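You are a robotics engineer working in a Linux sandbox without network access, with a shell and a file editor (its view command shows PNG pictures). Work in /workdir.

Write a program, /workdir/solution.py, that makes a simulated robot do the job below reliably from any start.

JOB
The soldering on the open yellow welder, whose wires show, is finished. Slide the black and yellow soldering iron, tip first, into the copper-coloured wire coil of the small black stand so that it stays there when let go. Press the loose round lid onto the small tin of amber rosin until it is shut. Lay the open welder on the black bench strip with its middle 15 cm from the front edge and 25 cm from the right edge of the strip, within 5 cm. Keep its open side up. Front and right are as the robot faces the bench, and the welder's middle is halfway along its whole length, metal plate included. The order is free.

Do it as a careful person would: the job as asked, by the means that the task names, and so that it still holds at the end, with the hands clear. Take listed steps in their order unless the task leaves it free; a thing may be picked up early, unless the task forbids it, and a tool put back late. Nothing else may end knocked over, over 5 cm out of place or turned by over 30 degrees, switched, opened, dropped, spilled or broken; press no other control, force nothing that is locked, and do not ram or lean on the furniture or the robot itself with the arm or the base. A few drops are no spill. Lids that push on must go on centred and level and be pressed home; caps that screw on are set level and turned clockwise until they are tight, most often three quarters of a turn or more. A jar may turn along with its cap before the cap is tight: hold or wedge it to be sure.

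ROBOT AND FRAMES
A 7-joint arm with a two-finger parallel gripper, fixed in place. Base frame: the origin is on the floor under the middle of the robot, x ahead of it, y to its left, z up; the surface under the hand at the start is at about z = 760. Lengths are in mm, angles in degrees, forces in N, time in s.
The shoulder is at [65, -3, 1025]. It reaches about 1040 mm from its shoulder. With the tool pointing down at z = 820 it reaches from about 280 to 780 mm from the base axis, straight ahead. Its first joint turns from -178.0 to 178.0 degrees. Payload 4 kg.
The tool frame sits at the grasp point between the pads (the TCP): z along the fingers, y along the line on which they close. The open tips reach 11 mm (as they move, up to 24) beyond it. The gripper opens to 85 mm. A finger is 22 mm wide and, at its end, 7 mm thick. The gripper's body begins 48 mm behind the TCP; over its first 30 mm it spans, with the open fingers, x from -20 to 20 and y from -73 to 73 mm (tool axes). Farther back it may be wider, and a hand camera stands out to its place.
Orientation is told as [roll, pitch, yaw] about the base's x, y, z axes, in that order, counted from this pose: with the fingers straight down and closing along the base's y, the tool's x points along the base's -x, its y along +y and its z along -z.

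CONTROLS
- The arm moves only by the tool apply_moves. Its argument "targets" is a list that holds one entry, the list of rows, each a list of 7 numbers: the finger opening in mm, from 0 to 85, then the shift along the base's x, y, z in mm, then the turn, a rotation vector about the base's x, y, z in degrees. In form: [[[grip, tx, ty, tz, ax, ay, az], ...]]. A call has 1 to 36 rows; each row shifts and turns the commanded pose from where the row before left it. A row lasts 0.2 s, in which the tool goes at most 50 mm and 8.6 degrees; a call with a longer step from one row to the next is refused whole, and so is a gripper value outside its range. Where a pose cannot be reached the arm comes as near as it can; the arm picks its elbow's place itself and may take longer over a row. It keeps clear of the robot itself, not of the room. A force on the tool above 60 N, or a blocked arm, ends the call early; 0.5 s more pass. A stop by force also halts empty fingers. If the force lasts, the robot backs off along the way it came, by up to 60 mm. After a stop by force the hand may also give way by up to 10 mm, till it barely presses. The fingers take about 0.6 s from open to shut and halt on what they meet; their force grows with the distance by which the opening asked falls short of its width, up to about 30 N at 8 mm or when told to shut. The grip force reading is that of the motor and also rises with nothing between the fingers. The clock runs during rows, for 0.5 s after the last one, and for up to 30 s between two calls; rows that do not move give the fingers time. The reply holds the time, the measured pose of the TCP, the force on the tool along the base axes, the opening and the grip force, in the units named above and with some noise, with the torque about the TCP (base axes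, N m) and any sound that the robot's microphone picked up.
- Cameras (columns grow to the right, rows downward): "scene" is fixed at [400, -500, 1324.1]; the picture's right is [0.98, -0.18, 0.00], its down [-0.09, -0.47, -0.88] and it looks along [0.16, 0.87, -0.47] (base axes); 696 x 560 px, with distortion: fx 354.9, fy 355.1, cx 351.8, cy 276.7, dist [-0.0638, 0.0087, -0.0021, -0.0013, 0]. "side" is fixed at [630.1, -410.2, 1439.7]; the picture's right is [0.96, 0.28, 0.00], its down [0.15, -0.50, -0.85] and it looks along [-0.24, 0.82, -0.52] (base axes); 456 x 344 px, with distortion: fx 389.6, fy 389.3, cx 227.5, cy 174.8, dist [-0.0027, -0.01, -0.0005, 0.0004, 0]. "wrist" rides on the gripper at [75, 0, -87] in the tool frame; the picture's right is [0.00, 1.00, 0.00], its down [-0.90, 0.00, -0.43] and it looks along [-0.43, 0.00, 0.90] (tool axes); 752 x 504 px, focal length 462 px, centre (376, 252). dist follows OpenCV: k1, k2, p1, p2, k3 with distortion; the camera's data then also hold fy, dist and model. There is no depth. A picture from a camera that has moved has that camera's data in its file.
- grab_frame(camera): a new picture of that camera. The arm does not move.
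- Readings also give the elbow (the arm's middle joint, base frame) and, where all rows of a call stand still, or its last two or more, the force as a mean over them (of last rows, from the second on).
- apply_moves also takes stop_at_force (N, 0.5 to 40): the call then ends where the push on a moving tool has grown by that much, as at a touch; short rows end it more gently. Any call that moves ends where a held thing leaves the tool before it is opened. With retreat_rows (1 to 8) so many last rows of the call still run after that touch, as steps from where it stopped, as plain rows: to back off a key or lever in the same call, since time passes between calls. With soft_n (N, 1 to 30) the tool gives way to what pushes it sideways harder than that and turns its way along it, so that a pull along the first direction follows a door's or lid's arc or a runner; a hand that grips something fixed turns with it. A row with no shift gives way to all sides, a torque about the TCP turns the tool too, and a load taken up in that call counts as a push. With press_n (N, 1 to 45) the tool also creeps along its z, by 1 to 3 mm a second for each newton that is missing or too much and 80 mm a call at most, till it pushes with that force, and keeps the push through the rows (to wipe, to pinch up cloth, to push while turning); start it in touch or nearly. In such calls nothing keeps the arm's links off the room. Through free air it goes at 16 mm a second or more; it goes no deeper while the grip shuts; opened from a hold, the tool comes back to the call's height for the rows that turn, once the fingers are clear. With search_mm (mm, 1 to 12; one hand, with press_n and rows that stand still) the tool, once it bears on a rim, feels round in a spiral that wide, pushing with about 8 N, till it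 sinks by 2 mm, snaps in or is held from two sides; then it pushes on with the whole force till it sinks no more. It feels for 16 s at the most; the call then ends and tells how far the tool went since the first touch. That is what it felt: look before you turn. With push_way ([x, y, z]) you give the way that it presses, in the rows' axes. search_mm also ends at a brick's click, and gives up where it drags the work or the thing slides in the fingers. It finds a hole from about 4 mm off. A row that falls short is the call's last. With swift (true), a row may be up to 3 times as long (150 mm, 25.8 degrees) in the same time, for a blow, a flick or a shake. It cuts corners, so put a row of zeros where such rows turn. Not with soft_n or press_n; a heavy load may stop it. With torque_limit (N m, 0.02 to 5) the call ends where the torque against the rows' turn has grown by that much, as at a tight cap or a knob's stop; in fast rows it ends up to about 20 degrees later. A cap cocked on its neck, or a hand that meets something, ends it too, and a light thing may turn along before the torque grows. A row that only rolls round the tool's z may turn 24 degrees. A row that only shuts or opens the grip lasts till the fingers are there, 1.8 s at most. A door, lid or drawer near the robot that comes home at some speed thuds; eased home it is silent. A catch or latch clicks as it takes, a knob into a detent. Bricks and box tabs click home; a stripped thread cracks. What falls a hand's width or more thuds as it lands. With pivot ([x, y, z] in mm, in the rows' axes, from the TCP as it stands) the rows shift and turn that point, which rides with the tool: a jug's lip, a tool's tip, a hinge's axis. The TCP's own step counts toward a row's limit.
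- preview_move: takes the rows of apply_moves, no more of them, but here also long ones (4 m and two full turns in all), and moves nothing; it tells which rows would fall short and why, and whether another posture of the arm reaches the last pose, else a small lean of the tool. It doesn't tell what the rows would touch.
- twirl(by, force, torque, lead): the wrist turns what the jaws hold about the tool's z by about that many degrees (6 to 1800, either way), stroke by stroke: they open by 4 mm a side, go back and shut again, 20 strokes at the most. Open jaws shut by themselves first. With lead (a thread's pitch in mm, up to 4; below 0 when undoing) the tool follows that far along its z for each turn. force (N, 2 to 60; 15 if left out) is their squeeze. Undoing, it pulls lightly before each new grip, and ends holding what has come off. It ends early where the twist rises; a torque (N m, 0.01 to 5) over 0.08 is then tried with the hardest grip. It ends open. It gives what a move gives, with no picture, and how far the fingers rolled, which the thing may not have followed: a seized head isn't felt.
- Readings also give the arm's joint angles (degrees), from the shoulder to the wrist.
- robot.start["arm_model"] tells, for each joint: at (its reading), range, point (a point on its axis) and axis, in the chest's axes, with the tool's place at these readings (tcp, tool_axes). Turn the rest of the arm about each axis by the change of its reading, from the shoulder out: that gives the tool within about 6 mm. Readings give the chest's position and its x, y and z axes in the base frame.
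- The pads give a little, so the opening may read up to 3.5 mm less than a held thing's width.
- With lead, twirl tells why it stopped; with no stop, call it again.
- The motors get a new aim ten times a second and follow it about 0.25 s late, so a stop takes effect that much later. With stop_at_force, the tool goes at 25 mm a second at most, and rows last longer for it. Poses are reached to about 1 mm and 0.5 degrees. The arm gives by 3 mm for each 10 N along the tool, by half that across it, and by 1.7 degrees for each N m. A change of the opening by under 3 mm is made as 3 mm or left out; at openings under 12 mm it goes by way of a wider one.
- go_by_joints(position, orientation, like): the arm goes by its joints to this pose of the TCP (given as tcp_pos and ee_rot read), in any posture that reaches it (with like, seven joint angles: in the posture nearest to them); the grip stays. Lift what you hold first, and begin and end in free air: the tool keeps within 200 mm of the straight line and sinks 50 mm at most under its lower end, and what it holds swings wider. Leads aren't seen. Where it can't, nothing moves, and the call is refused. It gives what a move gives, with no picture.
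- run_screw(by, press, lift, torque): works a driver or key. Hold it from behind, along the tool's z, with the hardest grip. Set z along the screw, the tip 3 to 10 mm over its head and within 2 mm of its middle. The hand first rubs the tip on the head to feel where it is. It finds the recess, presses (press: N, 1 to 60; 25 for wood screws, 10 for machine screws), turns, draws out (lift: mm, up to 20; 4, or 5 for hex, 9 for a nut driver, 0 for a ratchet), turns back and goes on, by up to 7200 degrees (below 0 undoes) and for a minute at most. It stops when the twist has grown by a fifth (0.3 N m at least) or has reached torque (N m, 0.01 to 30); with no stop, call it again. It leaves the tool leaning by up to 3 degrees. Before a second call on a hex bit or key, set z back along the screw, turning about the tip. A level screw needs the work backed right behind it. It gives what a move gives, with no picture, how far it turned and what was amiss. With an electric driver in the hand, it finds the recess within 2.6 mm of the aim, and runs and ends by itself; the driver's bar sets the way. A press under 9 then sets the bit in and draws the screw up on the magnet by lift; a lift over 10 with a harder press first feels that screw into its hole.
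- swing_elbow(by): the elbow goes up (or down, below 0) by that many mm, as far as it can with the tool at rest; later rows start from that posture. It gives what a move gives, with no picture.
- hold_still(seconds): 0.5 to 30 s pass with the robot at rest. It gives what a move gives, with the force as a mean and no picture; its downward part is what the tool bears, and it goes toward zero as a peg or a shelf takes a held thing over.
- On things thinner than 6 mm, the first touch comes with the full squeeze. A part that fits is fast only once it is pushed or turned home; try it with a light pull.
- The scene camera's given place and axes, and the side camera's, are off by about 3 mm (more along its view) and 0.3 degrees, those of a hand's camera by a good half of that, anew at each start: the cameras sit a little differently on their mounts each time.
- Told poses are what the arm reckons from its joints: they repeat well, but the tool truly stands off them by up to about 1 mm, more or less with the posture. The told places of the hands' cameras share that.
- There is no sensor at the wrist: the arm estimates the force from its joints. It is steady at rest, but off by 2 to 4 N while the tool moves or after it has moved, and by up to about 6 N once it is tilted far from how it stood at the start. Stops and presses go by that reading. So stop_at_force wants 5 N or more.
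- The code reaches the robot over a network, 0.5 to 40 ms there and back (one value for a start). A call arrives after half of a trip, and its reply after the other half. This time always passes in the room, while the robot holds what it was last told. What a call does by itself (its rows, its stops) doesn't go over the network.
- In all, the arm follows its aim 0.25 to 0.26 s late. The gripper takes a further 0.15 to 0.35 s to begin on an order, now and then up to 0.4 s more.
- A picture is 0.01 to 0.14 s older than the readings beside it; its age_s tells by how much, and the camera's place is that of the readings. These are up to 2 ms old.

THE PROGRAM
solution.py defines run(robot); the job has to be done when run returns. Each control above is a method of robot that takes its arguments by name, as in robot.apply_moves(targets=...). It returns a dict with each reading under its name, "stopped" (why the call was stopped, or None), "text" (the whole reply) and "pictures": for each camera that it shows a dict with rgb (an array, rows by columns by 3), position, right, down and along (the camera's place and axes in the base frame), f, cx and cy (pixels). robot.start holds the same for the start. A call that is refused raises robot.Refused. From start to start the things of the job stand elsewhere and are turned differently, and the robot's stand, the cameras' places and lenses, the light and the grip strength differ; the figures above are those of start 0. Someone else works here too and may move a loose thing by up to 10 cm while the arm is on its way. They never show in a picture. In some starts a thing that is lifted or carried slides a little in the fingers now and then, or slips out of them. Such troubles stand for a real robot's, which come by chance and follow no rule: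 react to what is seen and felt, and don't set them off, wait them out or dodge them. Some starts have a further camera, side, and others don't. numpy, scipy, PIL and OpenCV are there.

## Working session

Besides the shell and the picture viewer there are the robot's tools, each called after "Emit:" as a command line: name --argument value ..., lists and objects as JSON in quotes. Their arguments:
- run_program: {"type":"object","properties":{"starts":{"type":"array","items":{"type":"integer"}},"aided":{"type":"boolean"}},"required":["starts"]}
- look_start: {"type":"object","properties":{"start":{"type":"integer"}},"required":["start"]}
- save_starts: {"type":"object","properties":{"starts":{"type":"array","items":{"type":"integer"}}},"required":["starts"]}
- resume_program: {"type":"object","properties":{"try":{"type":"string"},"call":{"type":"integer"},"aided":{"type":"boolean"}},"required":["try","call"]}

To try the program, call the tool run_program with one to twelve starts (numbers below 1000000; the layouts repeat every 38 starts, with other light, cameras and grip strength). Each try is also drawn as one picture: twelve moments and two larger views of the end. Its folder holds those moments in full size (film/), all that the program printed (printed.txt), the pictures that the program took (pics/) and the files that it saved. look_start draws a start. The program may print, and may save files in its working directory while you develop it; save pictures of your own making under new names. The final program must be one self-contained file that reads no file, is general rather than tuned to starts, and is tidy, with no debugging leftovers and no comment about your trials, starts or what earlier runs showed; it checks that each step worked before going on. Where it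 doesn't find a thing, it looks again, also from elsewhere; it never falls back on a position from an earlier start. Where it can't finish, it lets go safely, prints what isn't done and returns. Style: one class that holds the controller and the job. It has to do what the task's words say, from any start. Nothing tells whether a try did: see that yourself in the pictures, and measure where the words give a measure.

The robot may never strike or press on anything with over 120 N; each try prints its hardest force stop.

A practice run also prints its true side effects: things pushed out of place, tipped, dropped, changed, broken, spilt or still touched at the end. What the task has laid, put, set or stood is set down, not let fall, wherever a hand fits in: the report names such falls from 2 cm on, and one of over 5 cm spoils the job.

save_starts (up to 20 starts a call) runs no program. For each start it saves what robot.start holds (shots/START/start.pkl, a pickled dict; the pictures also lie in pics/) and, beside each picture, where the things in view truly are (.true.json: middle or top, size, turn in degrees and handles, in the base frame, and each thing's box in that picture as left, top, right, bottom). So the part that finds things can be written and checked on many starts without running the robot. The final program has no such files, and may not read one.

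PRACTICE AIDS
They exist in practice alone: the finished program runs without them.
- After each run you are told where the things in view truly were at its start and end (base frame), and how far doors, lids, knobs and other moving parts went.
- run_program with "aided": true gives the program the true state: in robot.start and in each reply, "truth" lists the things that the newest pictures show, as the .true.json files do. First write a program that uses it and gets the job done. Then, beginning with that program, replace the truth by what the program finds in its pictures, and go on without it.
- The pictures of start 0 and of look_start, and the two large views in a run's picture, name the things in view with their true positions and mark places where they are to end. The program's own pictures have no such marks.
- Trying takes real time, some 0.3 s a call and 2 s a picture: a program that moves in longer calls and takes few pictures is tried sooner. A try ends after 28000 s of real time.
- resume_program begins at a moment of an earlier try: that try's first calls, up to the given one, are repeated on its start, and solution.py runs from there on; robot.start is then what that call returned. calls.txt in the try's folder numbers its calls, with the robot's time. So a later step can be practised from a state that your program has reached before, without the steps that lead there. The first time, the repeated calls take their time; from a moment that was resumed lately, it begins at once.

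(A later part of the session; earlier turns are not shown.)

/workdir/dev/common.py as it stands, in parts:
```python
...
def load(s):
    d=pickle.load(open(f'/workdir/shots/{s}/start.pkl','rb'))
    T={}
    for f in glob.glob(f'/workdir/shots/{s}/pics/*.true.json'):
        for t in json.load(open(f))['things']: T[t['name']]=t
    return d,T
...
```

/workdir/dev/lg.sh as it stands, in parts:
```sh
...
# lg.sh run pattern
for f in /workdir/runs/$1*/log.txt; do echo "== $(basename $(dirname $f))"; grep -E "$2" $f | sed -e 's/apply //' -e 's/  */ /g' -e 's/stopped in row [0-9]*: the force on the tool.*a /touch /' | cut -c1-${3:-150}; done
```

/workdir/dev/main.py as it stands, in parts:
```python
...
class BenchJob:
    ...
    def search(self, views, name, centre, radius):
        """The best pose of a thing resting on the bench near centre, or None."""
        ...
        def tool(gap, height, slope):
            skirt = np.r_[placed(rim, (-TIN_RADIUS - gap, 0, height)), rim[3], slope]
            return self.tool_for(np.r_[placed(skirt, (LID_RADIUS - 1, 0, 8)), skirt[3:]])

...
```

Emit:
run_program --starts '[30,31,32,33,34,35,36,37]' --aided true

```text
start 30: the program ran to its end; ended at 297 s after 202 calls; force stops 0; side effects: none; picture: runs/021_start30/film.png
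truly, at the start (base frame, mm): soldering iron middle [462.0, 290.0, 773.0], turned 54.0 degrees; iron stand coil top [318.0, 530.0, 795.0], turned -136.0 degrees; rosin tin middle [133.0, 475.0, 770.0], turned -4.0 degrees; open welder middle [646.0, 330.0, 786.0], turned -34.0 degrees; black bench strip top [187.0, 527.0, 760.0], turned -45.0 degrees; stripped cord end middle [690.0, 242.0, 763.0], turned 162.0 degrees
truly, at the end (base frame, mm): soldering iron middle [265.0, 479.0, 840.0], turned -49.0 degrees; iron stand coil top [318.0, 531.0, 795.0], turned -136.0 degrees; rosin tin middle [135.0, 481.0, 770.0], turned -4.0 degrees; open welder middle [502.0, 220.0, 786.0], turned -34.0 degrees; black bench strip top [187.0, 527.0, 760.0], turned -45.0 degrees; stripped cord end middle [690.0, 242.0, 763.0], turned 162.0 degrees; cord tail middle [745.0, 233.0, 766.0]; solder wire middle [660.0, 431.0, 761.0], turned -45.0 degrees; strain relief middle [800.0, 227.0, 768.0], turned -6.0 degrees; iron stand middle [297.0, 510.0, 804.0], turned -45.0 degrees; long-nose pliers middle [516.0, 564.0, 766.0], turned 10.0 degrees; long bolt middle [834.0, 259.0, 763.0], turned 64.0 degrees; iron cord middle [577.0, 596.0, 1055.0]; long bolt middle [786.0, 403.0, 763.0], turned -154.0 degrees
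truly, parts that move: pliers handle turns from 0 (shut) to 28 (open) degrees: 0 at the start, 0 to 0 on the way, 0 at the end
plan {'lid': 2, 'iron': 3, 'welder': 1} ['none']
Setback: the lid slipped out of the fingers.
Setback: the iron slipped out of the fingers.
Setback: the iron did not go into the coil.
Done: the tin is shut, the iron is in its stand and the welder is in its place.
t 297.3 calls 202 pics 49 cpu 17

start 31: the program ran to its end; ended at 252 s after 178 calls; force stops 0; side effects: none; picture: runs/021_start31/film.png
truly, at the start (base frame, mm): soldering iron middle [497.0, 325.0, 773.0], turned 54.0 degrees; iron stand coil top [354.0, 565.0, 795.0], turned -136.0 degrees; rosin tin middle [189.0, 708.0, 770.0], turned -103.0 degrees; open welder middle [681.0, 365.0, 786.0], turned -34.0 degrees; black bench strip top [223.0, 562.0, 760.0], turned -45.0 degrees; iron stand middle [332.0, 544.0, 804.0], turned -45.0 degrees; short screw middle [520.0, 513.0, 762.0], turned -25.0 degrees; long-nose pliers middle [552.0, 599.0, 766.0], turned 10.0 degrees
truly, at the end (base frame, mm): soldering iron middle [302.0, 514.0, 840.0], turned -57.0 degrees; iron stand coil top [354.0, 566.0, 795.0], turned -136.0 degrees; rosin tin middle [190.0, 712.0, 770.0], turned -104.0 degrees; open welder middle [538.0, 257.0, 786.0], turned -34.0 degrees; black bench strip top [223.0, 562.0, 760.0], turned -45.0 degrees; stripped cord end middle [726.0, 277.0, 763.0], turned 162.0 degrees; cord tail middle [781.0, 268.0, 766.0]; solder wire middle [696.0, 466.0, 761.0], turned -45.0 degrees; strain relief middle [836.0, 262.0, 768.0], turned -6.0 degrees; iron stand middle [333.0, 545.0, 804.0], turned -45.0 degrees; long-nose pliers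 middle [552.0, 599.0, 766.0], turned 10.0 degrees; iron cord middle [576.0, 634.0, 1005.0]; long bolt middle [869.0, 294.0, 763.0], turned 64.0 degrees; long bolt middle [822.0, 439.0, 763.0], turned -154.0 degrees
truly, parts that move: pliers handle turns from 0 (shut) to 28 (open) degrees: 0 at the start, 0 to 0 on the way, 0 at the end
plan {'lid': 6, 'iron': 8, 'welder': 3} ['none']
Setback: the iron slipped out of the fingers.
Setback: a pose was out of reach.
Done: the tin is shut, the iron is in its stand and the welder is in its place.
t 252.1 calls 178 pics 45 cpu 16

start 32: the program ran to its end; ended at 277 s after 196 calls; force stops 0; side effects: none; picture: runs/021_start32/film.png
truly, at the start (base frame, mm): soldering iron middle [497.0, 255.0, 773.0], turned 54.0 degrees; iron stand coil top [354.0, 495.0, 795.0], turned -136.0 degrees; rosin tin middle [61.0, 692.0, 770.0], turned 59.0 degrees; open welder middle [681.0, 294.0, 786.0], turned -34.0 degrees; black bench strip top [223.0, 492.0, 760.0], turned -45.0 degrees; rosin tin lid middle [92.0, 545.0, 764.0], turned -45.0 degrees; iron stand middle [332.0, 474.0, 804.0], turned -45.0 degrees
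truly, at the end (base frame, mm): soldering iron middle [301.0, 443.0, 840.0], turned -57.0 degrees; iron stand coil top [354.0, 495.0, 795.0], turned -136.0 degrees; rosin tin middle [61.0, 694.0, 770.0], turned 59.0 degrees; open welder middle [542.0, 185.0, 786.0], turned -32.0 degrees; black bench strip top [223.0, 492.0, 760.0], turned -45.0 degrees; stripped cord end middle [726.0, 206.0, 763.0], turned 162.0 degrees; cord tail middle [781.0, 197.0, 766.0]; solder wire middle [696.0, 396.0, 761.0], turned -45.0 degrees; strain relief middle [835.0, 192.0, 768.0], turned -6.0 degrees; iron stand middle [332.0, 474.0, 804.0], turned -45.0 degrees; long-nose pliers middle [552.0, 529.0, 766.0], turned 10.0 degrees; iron cord middle [603.0, 554.0, 1039.0]; long bolt middle [869.0, 223.0, 763.0], turned 64.0 degrees; long bolt middle [821.0, 368.0, 763.0], turned -154.0 degrees
truly, parts that move: pliers handle turns from 0 (shut) to 28 (open) degrees: 0 at the start, 0 to 0 on the way, 0 at the end
plan {'lid': 3, 'iron': 7, 'welder': 3} ['stand']
Setback: the lid slipped out of the fingers.
Setback: the iron slipped out of the fingers.
Done: the tin is shut, the iron is in its stand and the welder is in its place.
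t 277.4 calls 196 pics 48 cpu 17

start 33: the program ran to its end; ended at 236 s after 163 calls; force stops 0; side effects: none; picture: runs/021_start33/film.png
truly, at the start (base frame, mm): soldering iron middle [462.0, 290.0, 773.0], turned 54.0 degrees; iron stand coil top [318.0, 530.0, 795.0], turned -136.0 degrees; rosin tin middle [-10.0, 631.0, 770.0], turned -129.0 degrees; open welder middle [646.0, 330.0, 786.0], turned -34.0 degrees; black bench strip top [187.0, 527.0, 760.0], turned -45.0 degrees; iron stand middle [297.0, 509.0, 804.0], turned -45.0 degrees; short screw middle [484.0, 477.0, 762.0], turned -25.0 degrees; heater plate middle [322.0, 664.0, 771.0], turned -47.0 degrees; rosin tin lid middle [57.0, 580.0, 764.0], turned -45.0 degrees; long-nose pliers middle [516.0, 564.0, 766.0], turned 10.0 degrees; pliers handle middle [488.0, 587.0, 766.0], turned to 0.0 degrees (shut 0.0, open 28.0); heater plate middle [384.0, 700.0, 771.0], turned -45.0 degrees; short screw middle [585.0, 502.0, 762.0], turned -49.0 degrees; housing screw middle [603.0, 492.0, 762.0], turned 42.0 degrees
truly, at the end (base frame, mm): soldering iron middle [257.0, 486.0, 840.0], turned -57.0 degrees; iron stand coil top [314.0, 533.0, 795.0], turned -141.0 degrees; rosin tin middle [-11.0, 631.0, 770.0], turned -130.0 degrees; open welder middle [505.0, 222.0, 786.0], turned -34.0 degrees; black bench strip top [187.0, 527.0, 760.0], turned -45.0 degrees; stripped cord end middle [690.0, 241.0, 763.0], turned 162.0 degrees; cord tail middle [745.0, 232.0, 766.0]; solder wire middle [661.0, 431.0, 761.0], turned -45.0 degrees; housing screw middle [614.0, 476.0, 762.0], turned 85.0 degrees; housing screw middle [602.0, 492.0, 762.0], turned 42.0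 degrees; short screw middle [585.0, 502.0, 762.0], turned -47.0 degrees; strain relief middle [800.0, 227.0, 768.0], turned -6.0 degrees; iron stand middle [291.0, 515.0, 804.0], turned -50.0 degrees; long-nose pliers middle [516.0, 564.0, 766.0], turned 10.0 degrees; long bolt middle [834.0, 258.0, 763.0], turned 64.0 degrees; iron cord middle [566.0, 601.0, 1051.0]
truly, parts that move: pliers handle turns from 0 (shut) to 28 (open) degrees: 0 at the start, 0 to 0 on the way, -0 at the end
plan {'lid': 4, 'iron': 5, 'welder': 1} ['iron']
Setback: the lid slipped out of the fingers.
Setback while letting go: the arm met something.
Setback: the iron has been moved.
Setback: the iron slipped out of the fingers.
Done: the tin is shut, the iron is in its stand and the welder is in its place.
t 236.4 calls 163 pics 41 cpu 14

start 34: the program ran to its end; ended at 344 s after 247 calls; force stops 0; side effects: none; picture: runs/021_start34/film.png
truly, at the start (base frame, mm): soldering iron middle [426.0, 254.0, 773.0], turned 54.0 degrees; iron stand coil top [283.0, 495.0, 795.0], turned -136.0 degrees; rosin tin middle [186.0, 564.0, 770.0], turned -166.0 degrees; open welder middle [611.0, 294.0, 786.0], turned -34.0 degrees; black bench strip top [152.0, 491.0, 760.0], turned -45.0 degrees; iron stand middle [261.0, 474.0, 804.0], turned -45.0 degrees; rosin tin lid middle [21.0, 544.0, 764.0], turned -45.0 degrees
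truly, at the end (base frame, mm): soldering iron middle [230.0, 443.0, 840.0], turned -55.0 degrees; iron stand coil top [283.0, 495.0, 795.0], turned -136.0 degrees; rosin tin middle [188.0, 570.0, 770.0], turned -164.0 degrees; open welder middle [467.0, 184.0, 786.0], turned -34.0 degrees; black bench strip top [152.0, 491.0, 760.0], turned -45.0 degrees; cord tail middle [710.0, 197.0, 766.0]; strain relief middle [765.0, 192.0, 768.0], turned -6.0 degrees; iron stand middle [262.0, 474.0, 804.0], turned -45.0 degrees; long-nose pliers middle [481.0, 529.0, 766.0], turned 10.0 degrees; long bolt middle [799.0, 223.0, 763.0], turned 64.0 degrees; iron cord middle [533.0, 560.0, 1045.0]
truly, parts that move: pliers handle turns from 0 (shut) to 28 (open) degrees: 0 at the start, 0 to 0 on the way, -0 at the end; driver bit turns from 0 (shut) to 360 (open) degrees: -0 at the start, -0 to -0 on the way, -0 at the end
plan {'lid': 3, 'iron': 5, 'welder': 2} ['welder']
Setback: the lid slipped out of the fingers.
Setback: the lid is not home.
Setback: the iron slipped out of the fingers.
Setback: the welder has been moved.
Setback: the welder is off its place.
Done: the tin is shut, the iron is in its stand and the welder is in its place.
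t 343.9 calls 247 pics 57 cpu 18

start 35: the program ran to its end; ended at 288 s after 203 calls; force stops 0; side effects: none; picture: runs/021_start35/film.png
truly, at the start (base frame, mm): soldering iron middle [462.0, 290.0, 773.0], turned 54.0 degrees; iron stand coil top [318.0, 530.0, 795.0], turned -136.0 degrees; rosin tin middle [71.0, 704.0, 770.0], turned 89.0 degrees; open welder middle [646.0, 330.0, 786.0], turned -34.0 degrees; black bench strip top [187.0, 527.0, 760.0], turned -45.0 degrees; stripped cord end middle [690.0, 242.0, 763.0], turned 162.0 degrees; cord tail middle [745.0, 233.0, 766.0]
truly, at the end (base frame, mm): soldering iron middle [267.0, 481.0, 840.0], turned -59.0 degrees; iron stand coil top [321.0, 532.0, 795.0], turned -137.0 degrees; rosin tin middle [71.0, 708.0, 770.0], turned 91.0 degrees; open welder middle [506.0, 217.0, 786.0], turned -33.0 degrees; black bench strip top [187.0, 527.0, 760.0], turned -45.0 degrees; stripped cord end middle [690.0, 242.0, 763.0], turned 162.0 degrees; cord tail middle [745.0, 233.0, 766.0]; strain relief middle [800.0, 227.0, 768.0], turned -6.0 degrees; iron stand middle [299.0, 511.0, 804.0], turned -46.0 degrees; long-nose pliers middle [516.0, 564.0, 766.0], turned 10.0 degrees; iron cord middle [557.0, 597.0, 1031.0]; long bolt middle [834.0, 259.0, 763.0], turned 64.0 degrees; long bolt middle [786.0, 404.0, 763.0], turned -154.0 degrees
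truly, parts that move: pliers handle turns from 0 (shut) to 28 (open) degrees: 0 at the start, 0 to 0 on the way, -0 at the end
plan {'lid': 5, 'iron': 6, 'welder': 2} ['tin']
Setback: the lid slipped out of the fingers.
Setback: the iron slipped out of the fingers.
Done: the tin is shut, the iron is in its stand and the welder is in its place.
t 287.9 calls 203 pics 50 cpu 16

start 36: the program ran to its end; ended at 242 s after 175 calls; force stops 0; side effects: none; picture: runs/021_start36/film.png
truly, at the start (base frame, mm): soldering iron middle [426.0, 254.0, 773.0], turned 54.0 degrees; iron stand coil top [283.0, 494.0, 795.0], turned -136.0 degrees; rosin tin middle [122.0, 432.0, 770.0], turned 85.0 degrees; open welder middle [611.0, 294.0, 786.0], turned -34.0 degrees; black bench strip top [152.0, 491.0, 760.0], turned -45.0 degrees; iron stand middle [262.0, 474.0, 804.0], turned -45.0 degrees; short screw middle [449.0, 442.0, 762.0], turned -25.0 degrees; heater plate middle [287.0, 629.0, 771.0], turned -47.0 degrees; long-nose pliers middle [481.0, 529.0, 766.0], turned 10.0 degrees; pliers handle middle [453.0, 551.0, 766.0], turned to 0.0 degrees (shut 0.0, open 28.0); rosin tin lid middle [21.0, 544.0, 764.0], turned -45.0 degrees; heater plate middle [349.0, 665.0, 771.0], turned -45.0 degrees; iron cord middle [679.0, 502.0, 1037.0]; short screw middle [550.0, 467.0, 762.0], turned -49.0 degrees
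truly, at the end (base frame, mm): soldering iron middle [232.0, 443.0, 840.0], turned -40.0 degrees; iron stand coil top [283.0, 497.0, 795.0], turned -134.0 degrees; rosin tin middle [123.0, 438.0, 770.0], turned 85.0 degrees; open welder middle [471.0, 184.0, 786.0], turned -31.0 degrees; black bench strip top [152.0, 491.0, 760.0], turned -45.0 degrees; stripped cord end middle [655.0, 206.0, 763.0], turned 162.0 degrees; cord tail middle [710.0, 197.0, 766.0]; solder wire middle [625.0, 395.0, 761.0], turned -45.0 degrees; strain relief middle [765.0, 192.0, 768.0], turned -6.0 degrees; iron stand middle [262.0, 476.0, 804.0], turned -43.0 degrees; long-nose pliers middle [481.0, 529.0, 766.0], turned 10.0 degrees; long bolt middle [799.0, 223.0, 763.0], turned 64.0 degrees; iron cord middle [545.0, 560.0, 1057.0]; long bolt middle [751.0, 368.0, 763.0], turned -154.0 degrees
truly, parts that move: pliers handle turns from 0 (shut) to 28 (open) degrees: 0 at the start, 0 to 0 on the way, 0 at the end
plan {'lid': 2, 'iron': 9, 'welder': 3} ['stand']
Setback: the lid slipped out of the fingers.
Setback: the iron slipped out of the fingers.
Done: the tin is shut, the iron is in its stand and the welder is in its place.
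t 241.7 calls 175 pics 43 cpu 18

start 37: the program ran to its end; ended at 413 s after 265 calls; force stops 0; side effects: none; picture: runs/021_start37/film.png
truly, at the start (base frame, mm): soldering iron middle [461.0, 361.0, 773.0], turned 54.0 degrees; iron stand coil top [318.0, 601.0, 795.0], turned -136.0 degrees; rosin tin middle [211.0, 465.0, 770.0], turned 32.0 degrees; open welder middle [646.0, 401.0, 786.0], turned -34.0 degrees; black bench strip top [187.0, 598.0, 760.0], turned -45.0 degrees; stripped cord end middle [690.0, 312.0, 763.0], turned 162.0 degrees; short screw middle [484.0, 548.0, 762.0], turned -25.0 degrees; cord tail middle [745.0, 303.0, 766.0]; solder wire middle [660.0, 502.0, 761.0], turned -45.0 degrees; iron cord middle [714.0, 609.0, 1037.0]; housing screw middle [613.0, 547.0, 762.0], turned 85.0 degrees; housing screw middle [602.0, 563.0, 762.0], turned 42.0 degrees; short screw middle [585.0, 573.0, 762.0], turned -49.0 degrees; iron stand middle [297.0, 580.0, 804.0], turned -45.0 degrees; short screw middle [650.0, 553.0, 762.0], turned -28.0 degrees
truly, at the end (base frame, mm): soldering iron middle [261.0, 554.0, 840.0], turned -55.0 degrees; iron stand coil top [317.0, 603.0, 795.0], turned -139.0 degrees; rosin tin middle [213.0, 467.0, 770.0], turned 32.0 degrees; open welder middle [550.0, 314.0, 786.0], turned -65.0 degrees; black bench strip top [187.0, 598.0, 760.0], turned -45.0 degrees; rosin tin lid middle [213.0, 467.0, 779.0], turned -46.0 degrees; iron stand middle [295.0, 583.0, 804.0], turned -48.0 degrees; iron cord middle [542.0, 666.0, 1049.0]; heater plate middle [322.0, 735.0, 771.0], turned -47.0 degrees; short screw middle [484.0, 548.0, 762.0], turned -25.0 degrees; long-nose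 pliers middle [516.0, 635.0, 766.0], turned 10.0 degrees; pliers handle middle [488.0, 657.0, 766.0], turned to -0.0 degrees (shut 0.0, open 28.0); heater plate middle [384.0, 771.0, 771.0], turned -45.0 degrees
truly, parts that move: pliers handle turns from 0 (shut) to 28 (open) degrees: 0 at the start, 0 to 0 on the way, -0 at the end; driver bit turns from 0 (shut) to 360 (open) degrees: -0 at the start, -0 to -0 on the way, -0 at the end
plan {'lid': 4, 'iron': 9, 'welder': 1} ['none']
Setback: the lid slipped out of the fingers.
Setback while letting go: the arm met something.
Setback: the iron slipped out of the fingers.
Setback: the iron slipped out of the fingers.
Setback: the iron slipped out of the fingers.
Setback: the iron slipped out of the fingers.
Setback: the iron had to be laid down for a better grip.
Setback: the iron slipped out of the fingers.
Setback: the iron had to be laid down for a better grip.
Done: the tin is shut, the iron is in its stand and the welder is in its place.
t 413.1 calls 265 pics 61 cpu 25
```

```bash
cd /workdir/dev; f() { sed -e 's/apply //' -e 's/  */ /g' -e 's/q \[[^]]*\]//' -e 's/ x[0-9.]* / /' -e 's/stopped in row [0-9]*: the force on the tool.*a /touch /' ../runs/$1/log.txt | cut -c1-135; }; f 021_start37 | grep -A8 "DROP lid" ; f 021_start37 | sed -n '/DROP iron/,$p' | grep -E "!!|fit iron|set_opening|iron_in_coil" | head -75
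```

```text
!! DROP lid [208.7 459.5 798.7 72.3 11.8]
51 74.1 hook_lid/settle/move [208.2 457.9 808.7] F [-0.8 1.6 -0.6] w 80.0 
52 76.1 hook_lid/settle/move [208.3 457.5 810.1] F [-0.5 2.1 1.8] w 0.0 
53 77.0 let_go/rise/move [207.7 457.4 857.9] F [ 1.5 2. -0.7] w 0.0  !! stopped in row 3: the held thing left the tool; the commande []
!! FAIL the arm met something
54 78.5 look_at/look_from/set_opening [207.8 457.7 857.9] F [ 1.9 2.3 -0.8] w 85.2 
55 79.6 look_at/look_from/move [207.5 457.3 930. ] F [-1.3 -1. -0.7] w 85.2 
56 82.3 go_by locate/look_at/look_from [168.9 407.9 960.1] F [ 1.4 -0.1 0.4] w 85.2 
57 83.0 locate/look_at/look_from [169. 408. 959.9] F [ 1.4 -0.2 0.3] w 85.2 
!! DROP iron [304.2 463. 933.3 71.5 -33.4]
!! moved iron stand [297.0, 580.0, 804.0] -45.0 -> [295.0, 583.0, 804.0] -48.0 0
142 216.5 aim_iron/carry/move [296.1 439.4 961.9] F [-1. -0.4 -0.6] w 34.4  !! None ['heard:thud']
144 219.3 look_at/look_from/set_opening [296.1 439.5 961.9] F [-1. -0.4 -0.5] w 85.2 
 iron_in_coil 0.0
 fit iron [382.9 396.6 771.3 179.2 1.1] 0.88 err [-1.1 0.6 -1.6 -0.8 -0.9]
 fit iron [383.4 396.5 772.9 179.4 1.3] 0.75 err [-0.6 0.5 0. -0.6 -0.7]
159 238.7 take_iron/take/set_opening [424.5 395.8 787.3] F [ 0. -0.8 -0.6] w 20.4 
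163 249.8 lay_down/release/set_opening [487.7 352.5 787.2] F [ 0.5 -0.4 -1. ] w 48.8 
166 253.4 look_at/look_from/set_opening [487.7 352.3 858.6] F [ 0.3 0.3 -0.6] w 85.2 
 iron_in_coil 0.0
 fit iron [456. 379.2 772.9 140.5 1.2] 0.95 err [-0.5 0.5 -0.1 -0.5 -0.8]
 fit iron [456.5 379.5 772. 140.4 2.2] 0.82 err [-0. 0.7 -0.9 -0.6 0.2]
179 275.0 take_iron/take/set_opening [486. 355.9 782.7] F [-0.3 -0.8 2.6] w 19.9 
180 276.6 aim_iron/carry/move [485.4 355.6 812.9] F [ 1.5 -0.1 1.9] w 0.0  !! stopped in row 5: the held thing left the tool; the comma
182 279.3 find_right_edge/look_from/set_opening [485.5 355.5 859.8] F [1.4 0. 0.9] w 85.2 
195 309.4 lay_welder/take/set_opening [633.2 443.3 785. ] F [ 0.3 1.9 -0.6] w 64.0 
!! DROP welder [645.3 401.3 791.8 -33.8 0.1]
!! moved soldering iron [453.0, 383.0, 773.0] 53.0 -> [455.0, 389.0, 773.0] -8.0 92
200 316.2 lay_down/feel/move [534.8 341.9 801.4] F [-1.3 2. -0.8] w 61.9  !! touch []
201 317.7 lay_down/feel/move [535.3 342. 801.3] F [-0.9 2.3 0.4] w 61.9  !! touch []
202 318.8 lay_down/release/set_opening [535.3 342. 801.2] F [-0.7 2.2 -0.7] w 85.2 
 iron_in_coil 0.0
 fit iron [454.9 387.6 773.6 81. 1.1] 0.99 err [-0.8 0.5 0.7 -1. -0.9]
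 fit iron [455.3 387.7 772.9 81.1 1.1] 0.98 err [-0.4 0.7 0. -0.9 -0.9]
219 345.8 take_iron/take/set_opening [448.7 347.1 786.7] F [ 1.2 -0.2 3.2] w 19.9 
!! moved open welder [515.0, 302.0, 786.0] -79.0 -> [529.0, 308.0, 812.0] -77.0 33
!! moved open welder [529.0, 308.0, 812.0] -77.0 -> [538.0, 308.0, 812.0] -73.0 32
!! moved open welder [538.0, 308.0, 812.0] -73.0 -> [541.0, 312.0, 786.0] -69.0 8
222 355.9 lay_down/feel/move [428.8 352.6 790.6] F [-2.2 0.2 2.5] w 19.9  !! stopped in row 22: the force on the tool changed by as muc
224 359.2 lay_down/release/set_opening [429.2 351.6 790.3] F [-1.4 1.4 1.1] w 48.4 
227 362.8 look_at/look_from/set_opening [427.4 353.6 860. ] F [ 0.5 2.6 -0.2] w 85.2 
 iron_in_coil 0.0
 fit iron [397.8 380. 772.9 139.4 -2.3] 0.95 err [-0.7 0.3 -1.2 1.4 -0.3]
 fit iron [397.9 379.9 772.4 139.3 -2.2] 0.86 err [-0.6 0.3 -1.7 1.3 -0.2]
240 384.2 take_iron/take/set_opening [425.5 356.1 783.8] F [ 1.4 -1.6 0.6] w 20.4 
!! moved open welder [543.0, 312.0, 786.0] -69.0 -> [546.0, 314.0, 793.0] -68.0 11
 fit iron [399.3 379.1 805.1 139.3 -3.2] 0.83 err [ 0.8 0.4 1. 1.3 -1.2]
!! moved open welder [546.0, 314.0, 793.0] -68.0 -> [550.0, 314.0, 786.0] -65.0 7
 fit iron [190.2 557.5 927.7 41.4 -34.6] 0.81 err [-0.4 0.4 0.6 9.4 -0.6]
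 fit iron [187. 488. 910.4 41.3 -33.7] 0.84 err [-0.6 0.9 0.4 8.3 -0.7]
!! moved soldering iron [263.0, 555.0, 843.0] -57.0 -> [261.0, 554.0, 840.0] -55.0 60
259 406.2 slide_iron/release/set_opening [241.8 537.2 875.1] F [ 0.6 0.9 -1.8] w 48.4 
261 409.1 look_at/look_from/set_opening [241.5 536.4 930.6] F [ 0.4 0.2 -0.1] w 85.2 
 fit iron [259.7 553. 841.8 40.9 -30.6] 0.74 err [ 0.1 -0. 0.8 5.9 -0.6]
 iron_in_coil 85.35279341602282
```

```bash
cd /workdir/dev; cat > f.sh <<'EOF'
#!/bin/bash
sed -e 's/apply //' -e 's/  */ /g' -e 's/q \[[^]]*\]//' -e 's/ x[0-9.]* / /' -e 's/stopped in row \([0-9]*\): the force on the tool.* \[/touch\1 [/' -e 's/stopped in row \([0-9]*\): the held thing left.* \[/LEFT\1 [/' /workdir/runs/$1/log.txt | cut -c1-${2:-135}
EOF
chmod +x f.sh; ./f.sh 021_start37 | sed -n '1,/DROP iron/p' | grep -E -B3 -A3 "take_iron/take/set_opening" | grep -v pic; for r in ../runs/0{15,18,21}_*; do ./f.sh $(basename $r) | grep -A1 "take_iron/take/set_opening" | grep -v '^--' | paste - - | awk -v r=$(basename $r) '{match($0,/set_opening \[[^]]*\] F \[[^]]*\] w [0-9.]*/); print r, substr($0,RSTART+12,RLENGTH-12), ($0~/LEFT/)?"LEFT":""}' ; done | sed -e 's/_start/:/' -e 's/\[ *[-0-9.]* *[-0-9.]* /[/g' | paste - - -
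```

```text
 fit iron [462.8 360.3 772. 144.3 2. ] 0.84 err [ 0.2 0.4 -0.9 0.3 -0. ]
86 121.4 take/feel/move [494. 338.5 782.6] F [0.8 0.1 1.4] w 48.0 
87 123.3 take_iron/take/set_opening [494.1 338.5 782.8] F [0.9 0.5 1.6] w 20.4 
88 124.8 aim_iron/carry/move [493.2 338.3 812.6] F [-0.4 -1.1 -1.7] w 20.4 
 fit iron [463.1 359.7 804. 144.3 1.1] 0.76 err [ 0.5 -0.2 1. -0.7 -0.9]
--
 fit iron [454.6 353.2 772.4 161. 2. ] 0.89 err [-0.3 0.8 -0.6 -0. -0. ]
103 150.5 take/feel/move [489.5 341.5 782.7] F [0.4 0.2 2. ] w 48.4 
104 152.3 take_iron/take/set_opening [489.6 341.4 782.9] F [0.7 0.1 1.9] w 20.8 
105 153.8 aim_iron/carry/move [490. 340.9 812.5] F [-1.8 -1.2 -1.9] w 20.8 
 fit iron [455.7 352.8 803.8 160.9 1.2] 0.83 err [-0.2 0.5 0.9 -0.1 -0.8]
--
 fit iron [438.4 350.8 772. 159. 2.1] 0.76 err [-0.5 0.5 -0.9 0. 0.1]
119 178.8 take/feel/move [472.2 337.7 782.3] F [ 1.5 -0.3 0.4] w 48.4 
120 180.2 take_iron/take/set_opening [472.4 337.6 782.9] F [ 2.1 -0.4 0.2] w 20.4 
121 181.7 aim_iron/carry/move [473. 337.8 812.9] F [ 0.9 -0.1 -1.5] w 20.4 
 fit iron [439.8 350.7 803.8 158.9 1.2] 0.83 err [-0.1 0.4 0.9 -0.1 -0.8]
--
 fit iron [452.7 368.4 771.9 155.8 2. ] 0.85 err [-0.1 0.2 -1. -0.2 -0. ]
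136 206.5 take/feel/move [486.8 352.9 782.2] F [1.8 0.9 0.3] w 48.4 
137 208.3 take_iron/take/set_opening [486.8 352.7 783. ] F [2. 0.9 0.7] w 20.4 
138 209.9 aim_iron/carry/move [486.5 352.7 812.6] F [-0.1 -0.9 -1.7] w 20.4 
 fit iron [453.1 367.9 803.6 155.6 1.3] 0.81 err [ 0.3 -0.3 0.7 -0.4 -0.7]
015:0 [783.2] F [3.3] w 20.4 	015:11 [782.8] F [1.9] w 20.5 	015:11 [782.5] F [2.8] w 20.5 
015:12 [783.2] F [1.8] w 20.4 	015:13 [782.5] F [-0.6] w 20.3 	015:14 [783. ] F [2.9] w 20.3 
015:16 [783.3] F [1.7] w 20.4 	015:16 [782.7] F [1.3] w 20.0 	015:17 [782.7] F [-1. ] w 20.3 
015:5 [782.6] F [-0.6] w 20.3 	018:18 [782.3] F [-0.5] w 20.3 	018:19 [783. ] F [2.7] w 20.5 
018:20 [782.9] F [-0.5] w 20.4 	018:22 [782.6] F [0.9] w 20.4 	018:23 [782.7] F [-0.8] w 20.3 
018:24 [782.6] F [-0.4] w 20.4 	018:25 [782.7] F [0.7] w 20.4 	018:26 [783. ] F [0.1] w 20.4 
018:28 [782.8] F [2.1] w 20.3 LEFT	018:28 [782.7] F [0. ] w 20.6 	018:29 [783.3] F [0. ] w 20.5 
021:30 [783. ] F [2.3] w 20.3 	021:30 [782.6] F [2.7] w 19.9 	021:30 [783.2] F [2.5] w 19.9 
021:31 [783. ] F [1.4] w 20.4 	021:31 [782.5] F [0.9] w 20.9 	021:31 [782.4] F [1.3] w 20.4 
021:32 [782.7] F [1.6] w 20.3 	021:32 [783. ] F [2. ] w 20.8 	021:33 [783. ] F [-0.1] w 20.3 
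021:33 [782.7] F [-0.1] w 20.8 	021:34 [783. ] F [1.5] w 20.4 	021:34 [783.1] F [3.1] w 20.8 
021:35 [782.3] F [1.9] w 20.4 	021:35 [782.7] F [1.6] w 20.8 	021:36 [783.1] F [4. ] w 20.5 
021:36 [878.7] F [-0.7] w 20.5 	021:37 [782.8] F [1.6] w 20.4 	021:37 [782.9] F [1.9] w 20.8 
021:37 [782.9] F [0.2] w 20.4 	021:37 [783. ] F [0.7] w 20.4 	021:37 [787.3] F [-0.6] w 20.4 
021:37 [782.7] F [2.6] w 19.9 LEFT	021:37 [786.7] F [3.2] w 19.9 	021:37 [783.8] F [0.6] w 20.4 
```

```bash
cd /workdir/dev; ./f.sh 021_start37 | sed -n '1,/DROP iron/p' | grep -E -B1 -A0 "LEFT" | grep -v -E "pic|^--"; ./f.sh 021_start37 | grep -E "pic.*aim_iron" | tr '\n' ' '; for r in 015_start11 015_start16; do ./f.sh $r | grep -E "pic.*aim_iron" | head -1; done; sed -n 86,92p ../runs/021_start37/calls.txt | cut -c1-200
```

```text
52 76.1 hook_lid/settle/move [208.3 457.5 810.1] F [-0.5 2.1 1.8] w 0.0 
53 77.0 let_go/rise/move [207.7 457.4 857.9] F [ 1.5 2. -0.7] w 0.0  !! LEFT3 []
 fit iron [463.1 359.7 804. 144.3 1.1] 0.76 err [ 0.5 -0.2 1. -0.7 -0.9]
90 126.7 aim_iron/carry/move [477.6 349.9 907.5] F [ 1.3 -0.2 -0.1] w 0.0  !! LEFT6 ['heard:thud']
 fit iron [455.7 352.8 803.8 160.9 1.2] 0.83 err [-0.2 0.5 0.9 -0.1 -0.8]
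107 156.1 aim_iron/carry/move [463.9 349.4 946.8] F [-1.5 0.4 -0.2] w 0.0  !! LEFT8 ['heard:thud']
 fit iron [439.8 350.7 803.8 158.9 1.2] 0.83 err [-0.1 0.4 0.9 -0.1 -0.8]
123 183.1 aim_iron/carry/move [460.1 342.4 880.6] F [-1.1 0.5 0. ] w 0.0  !! LEFT4 ['heard:thud']
 pic 22 _run_code/stow_iron/aim_iron  pic 26 _run_code/stow_iron/aim_iron  pic 30 _run_code/stow_iron/aim_iron  pic 34 _run_code/stow_iron/aim_iron  pic 52 _run_code/stow_iron/aim_iron  pic 53 _run_code/stow_iron/aim_iron  pic 54 _run_code/stow_iron/aim_iron  pic 55 _run_code/stow_iron/aim_iron  pic 17 _run_code/stow_iron/aim_iron
 pic 17 _run_code/stow_iron/aim_iron
86 121.4 s apply_moves
87 123.3 s apply_moves
88 124.8 s apply_moves
89 124.8 s grab_frame
90 126.7 s apply_moves
91 128.2 s apply_moves
92 129.1 s apply_moves
```

```bash
cd /workdir/dev; ./f.sh 021_start30 | grep -B22 -A3 -m1 "slide_iron/carry" | grep -v pic; echo; ./f.sh 021_start31 | grep -B7 -A3 "FAIL"; echo; ./f.sh 021_start33 | grep -B3 "moved iron stand"; echo; ./f.sh 021_start34 | grep -B22 "FAIL the lid is not" | grep -v -E "pic|look_from"
```

```text
119 162.1 take/feel/move [387.4 391.6 782.2] F [-1.7 -1. 2. ] w 48.5 
120 163.7 take_iron/take/set_opening [387.8 391.4 782.6] F [-0.9 -0.8 2.7] w 19.9 
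121 165.2 aim_iron/carry/move [386.6 391.5 811.6] F [-1.4 -0.9 0.2] w 19.9 
 fit iron [349.6 392.4 802. 178.5 1.1] 0.74 err [ 0.6 0.5 0.1 -0.5 -0.9]
123 167.8 aim_iron/carry/move [357.3 392.4 958.2] F [ 0.6 0.3 -2.2] w 19.9 
124 172.3 aim_iron/carry/move [242. 392.9 961.7] F [ 3.5 -0.2 -2.6] w 19.9 
 match stand [275.7 489.8 836. 43.4 -35. ] 1.00 err [ 0.2 0.8 -0.3 -0.6 0. ]
126 174.2 aim_iron/carry/move [175.4 462.4 961.8] F [ 0.6 0.7 -2.7] w 19.9 
 match stand [276.7 489.3 836. 44.7 -35. ] 0.99 err [ 1.1 0.3 -0.3 0.7 0. ]
 match stand [276.5 489.6 836. 44.3 -35. ] 0.99 err [ 0.9 0.5 -0.3 0.3 0. ]
 fit stand [274.9 488.4 835.5 44.2 -35. ] 0.83 err [-0.7 -0.6 -0.8 0.2 0. ]
 fit iron [193.6 479.6 932.8 43.7 -33.3] 0.72 err [ 0. -0.4 0.8 9.7 -0.3]
128 176.2 aim_iron/carry/move [175.3 392.4 938.5] F [ 1.8 0.7 -2.6] w 19.9 
 fit iron [193.2 410.6 909.6 43.9 -33.5] 0.74 err [-0.4 0.5 0.5 8.9 -0.5]
130 177.7 aim_iron/settle/move [189. 404.2 926.7] F [ 1.2 -0.3 -2.8] w 19.9 
131 179.4 slide_iron/feel/move [203.9 418.2 913.9] F [ 0.2 0.5 -3.5] w 19.9 
 match stand [274.9 488.4 835.5 44.2 -35. ] 0.00 err [-0.7 -0.6 -0.8 0.2 0. ]
133 181.8 slide_iron/carry/move [175.3 392.5 939.7] F [ 0.8 0.4 -3. ] w 19.9 
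134 182.9 slide_iron/carry/move [175.6 391.6 964.7] F [ 2.1 0. -1.7] w 19.9 
135 188.1 lay_down/carry/move [384.7 391.5 945.4] F [-1.5 -3. 0. ] w 19.9 
136 195.4 lay_down/feel/move [388.7 391.8 782.6] F [-1.5 -1.4 5.4] w 19.9 

106 141.0 take/feel/move [278.1 402.4 782.1] F [-1.7 2.4 1.5] w 48.0 
107 142.6 take_iron/take/set_opening [278.6 402.3 782.5] F [-1.9 1.5 0.9] w 20.9 
108 144.2 aim_iron/carry/move [278.7 401.9 812.6] F [-1.8 2.2 -0.4] w 20.9 
 pic 28 _run_code/stow_iron/aim_iron
 fit iron [258.1 433. 803. 124.2 1.3] 0.89 err [-0. -0.3 0.1 -0.8 -0.7]
110 146.8 aim_iron/carry/move [260.5 424.9 958.1] F [-1.7 0.9 -1.3] w 20.9 
111 149.0 aim_iron/carry/move [227. 475.3 960.7] F [-1.6 0.5 -1.3] w 20.9  !! None ['out of reach, approa']
!! FAIL a pose was out of reach
112 152.6 lay_down/carry/move [293.3 378.7 939.9] F [-1.2 1.7 -1.8] w 20.9 
113 159.9 lay_down/feel/move [276.3 402.2 782.2] F [-2.4 2.1 3.5] w 20.9 
114 161.0 lay_down/release/set_opening [276.3 401.9 781. ] F [-1.6 1.3 1.8] w 48.7 

 match iron [215.7 449.9 773. 163.9 1.6] 0.87 err [-0.2 0.4 0.1 -1.1 -0.4]
 fit iron [215.6 449.7 771.6 163.9 1.8] 0.91 err [-0.3 0.2 -1.4 -1.1 -0.2]
110 158.5 take_iron/hover/move [252.3 438.6 884.2] F [-1.1 -1.2 -1.3] w 48.3 
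!! moved iron stand [297.0, 509.0, 804.0] -45.0 -> [293.0, 513.0, 804.0] -48.0 0

50 65.1 press_lid/hover/move [183. 541.8 885.1] F [ 1. 2.3 -1.9] w 0.0 
51 66.4 press_lid/hover/move [182.8 541.3 815.1] F [ 0.6 -0.2 0.2] w 0.0 
52 68.1 shut_tin/press_lid/press_down [182.6 543. 811.8] F [ 0.1 -0.4 7.7] w 0.0 
!! moved rosin tin lid [182.0, 542.0, 780.0] -62.0 -> [182.0, 547.0, 781.0] -62.0 10
53 71.0 shut_tin/press_lid/press_down [183.4 547.6 810.6] F [-0.4 -9.9 44. ] w 0.0 
!! moved rosin tin [186.0, 566.0, 770.0] -166.0 -> [186.0, 563.0, 770.0] -166.0 0
!! moved rosin tin lid [182.0, 547.0, 781.0] -62.0 -> [181.0, 543.0, 781.0] -61.0 13
54 72.8 shut_tin/press_lid/move [182.5 541.8 850.6] F [ 2.8 -0.5 -0.9] w 0.0 
 match lid [183.7 546. 768. 0.1 0. ] 0.76 err [ 2.7 3. -17. ]
 match lid [183. 544. 780.8 0. 0. ] 0.87 err [ 2. 1. -4.2]
 fit lid [182.6 544.3 784.9 0. 1.4] 0.67 err [ 1.6 1.3 -0.1]
 fit lid [182.8 544.3 783.7 45. 3.3] 0.62 err [ 1.8 1.3 -1.3]
 fit lid [183.1 544.2 783.2 90. 4.4] 0.71 err [ 2.1 1.2 -1.8]
 fit lid [183.1 544.2 784.3 135. 3.6] 0.62 err [ 2.1 1.2 -0.7]
!! FAIL the lid is not home
```

```bash
cd /workdir/dev; for r in ../runs/0{15,18,19,21}_*; do grep -E -B1 "press_lid/press_down" $r/log.txt | grep -E "press_lid" | python -c "
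import sys,re
z=[float(re.search(r'\[\s*\S+\s+\S+\s+([0-9.]+)',l).group(1)) for l in sys.stdin]
print(*['%.1f/%.1f'%(z[i+1]-z[i]+8,z[i+2]-z[i]+8) for i in range(0,len(z)-2,3)],end='; ')"; done; echo; grep -B8 "FAIL" ../runs/021_start31/log.txt | grep -o -E "[a-z_/]+ \[.*q \[.*" | sed -e 's/F \[[^]]*\]//' -e 's/  */ /g' | cut -c1-150; python - <<'EOF'
import pickle,glob
s=pickle.load(open(sorted(glob.glob('/workdir/shots/*/start.pkl'))[0],'rb')); m=s['arm_model']; print([j['range'] for j in (m['joints'] if isinstance(m,dict) else m)])
EOF
./f.sh 021_start34 | sed -n '/DROP welder/,$p' | grep -v -E "pic|look_from" | head -14
```

```text
2.3/0.7; 0.1/-1.5; 1.6/-0.2; 1.0/-0.4; 1.3/-0.4; 0.9/-0.6; 1.5/-0.3; 1.8/0.1; 1.7/-0.2; 1.9/0.3; 1.5/0.0; 0.9/-1.1; 1.1/-0.6; 0.5/-1.1; ; 1.6/0.3; 1.4/0.0; 1.8/-0.1; 1.7/-0.1; 2.5/0.8; 0.7/-1.0; 1.5/-0.2; 1.1/-0.4; 0.8/-0.8; 1.0/-0.5; 1.6/0.0; 1.3/-0.5; 1.3/-0.1; 4.7/3.5 2.5/1.1; 0.2/-1.0; 0.9/-1.0; 1.1/-0.4; 
take/feel/move [278.1 402.4 782.1] w 48.0 q [ 26 55 -2 113 105 -56 -14]
take_iron/take/set_opening [278.6 402.3 782.5] w 20.9 q [ 26 55 -2 113 105 -56 -14]
aim_iron/carry/move [278.7 401.9 812.6] w 20.9 q [ 26 51 -2 114 107 -57 -18]
aim_iron/carry/move [260.5 424.9 958.1] w 20.9 q [ 62 22 15 100 149 -56 -88]
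aim_iron/carry/move [227. 475.3 960.7] w 20.9 q [ 99 20 36 107 159 -37 -163] !! None ['out of reach, approa']
!! DROP welder [570. 263.6 808.1 -33.8 0.1]
217 299.1 lay_down/carry/move [559.2 305.2 808.1] F [-0.7 1.5 -1.1] w 76.0 
218 300.2 lay_down/carry/move [558.9 304.8 808. ] F [ 2.4 -0.2 -1.3] w 62.4 
219 302.1 lay_down/feel/move [541.3 291.5 807.1] F [-1.4 0.3 -0.6] w 61.9  !! touch7 []
220 305.8 lay_down/feel/move [522.2 276.5 806.5] F [-2.4 1.2 2.8] w 61.9  !! touch16 []
221 307.2 lay_down/release/set_opening [524. 277.4 806.2] F [ 1.6 1.5 -0.2] w 85.3 
222 308.7 lay_down/release/move [523.7 277.8 861.7] F [ 0.4 0.1 -1.5] w 85.3 
 match welder [533.8 234.7 786. 325.8 0. ] 0.96 err [-0.2 -0.3 0. -0.2 0. ]
 match welder [534.7 235.6 786. 326.7 0. ] 0.91 err [0.7 0.6 0. 0.7 0. ]
!! FAIL the welder is off its place
 match welder [534.3 235.5 786. 326.5 0. ] 0.94 err [0.3 0.5 0. 0.5 0. ]
234 323.6 lay_welder/hover/move [524.3 277.6 884.9] F [ 1.6 1.9 -1.8] w 85.3 
235 324.7 lay_welder/hover/move [523.2 277. 850. ] F [ 0.7 2.7 -0.3] w 85.3 
 match welder [532.8 235.4 786. 326. 0. ] 0.90 err [-1.2 0.4 0. 0. 0. ]Traceback (most recent call last):
  File "<stdin>", line 2, in <module>
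KeyError: 'joints'
```

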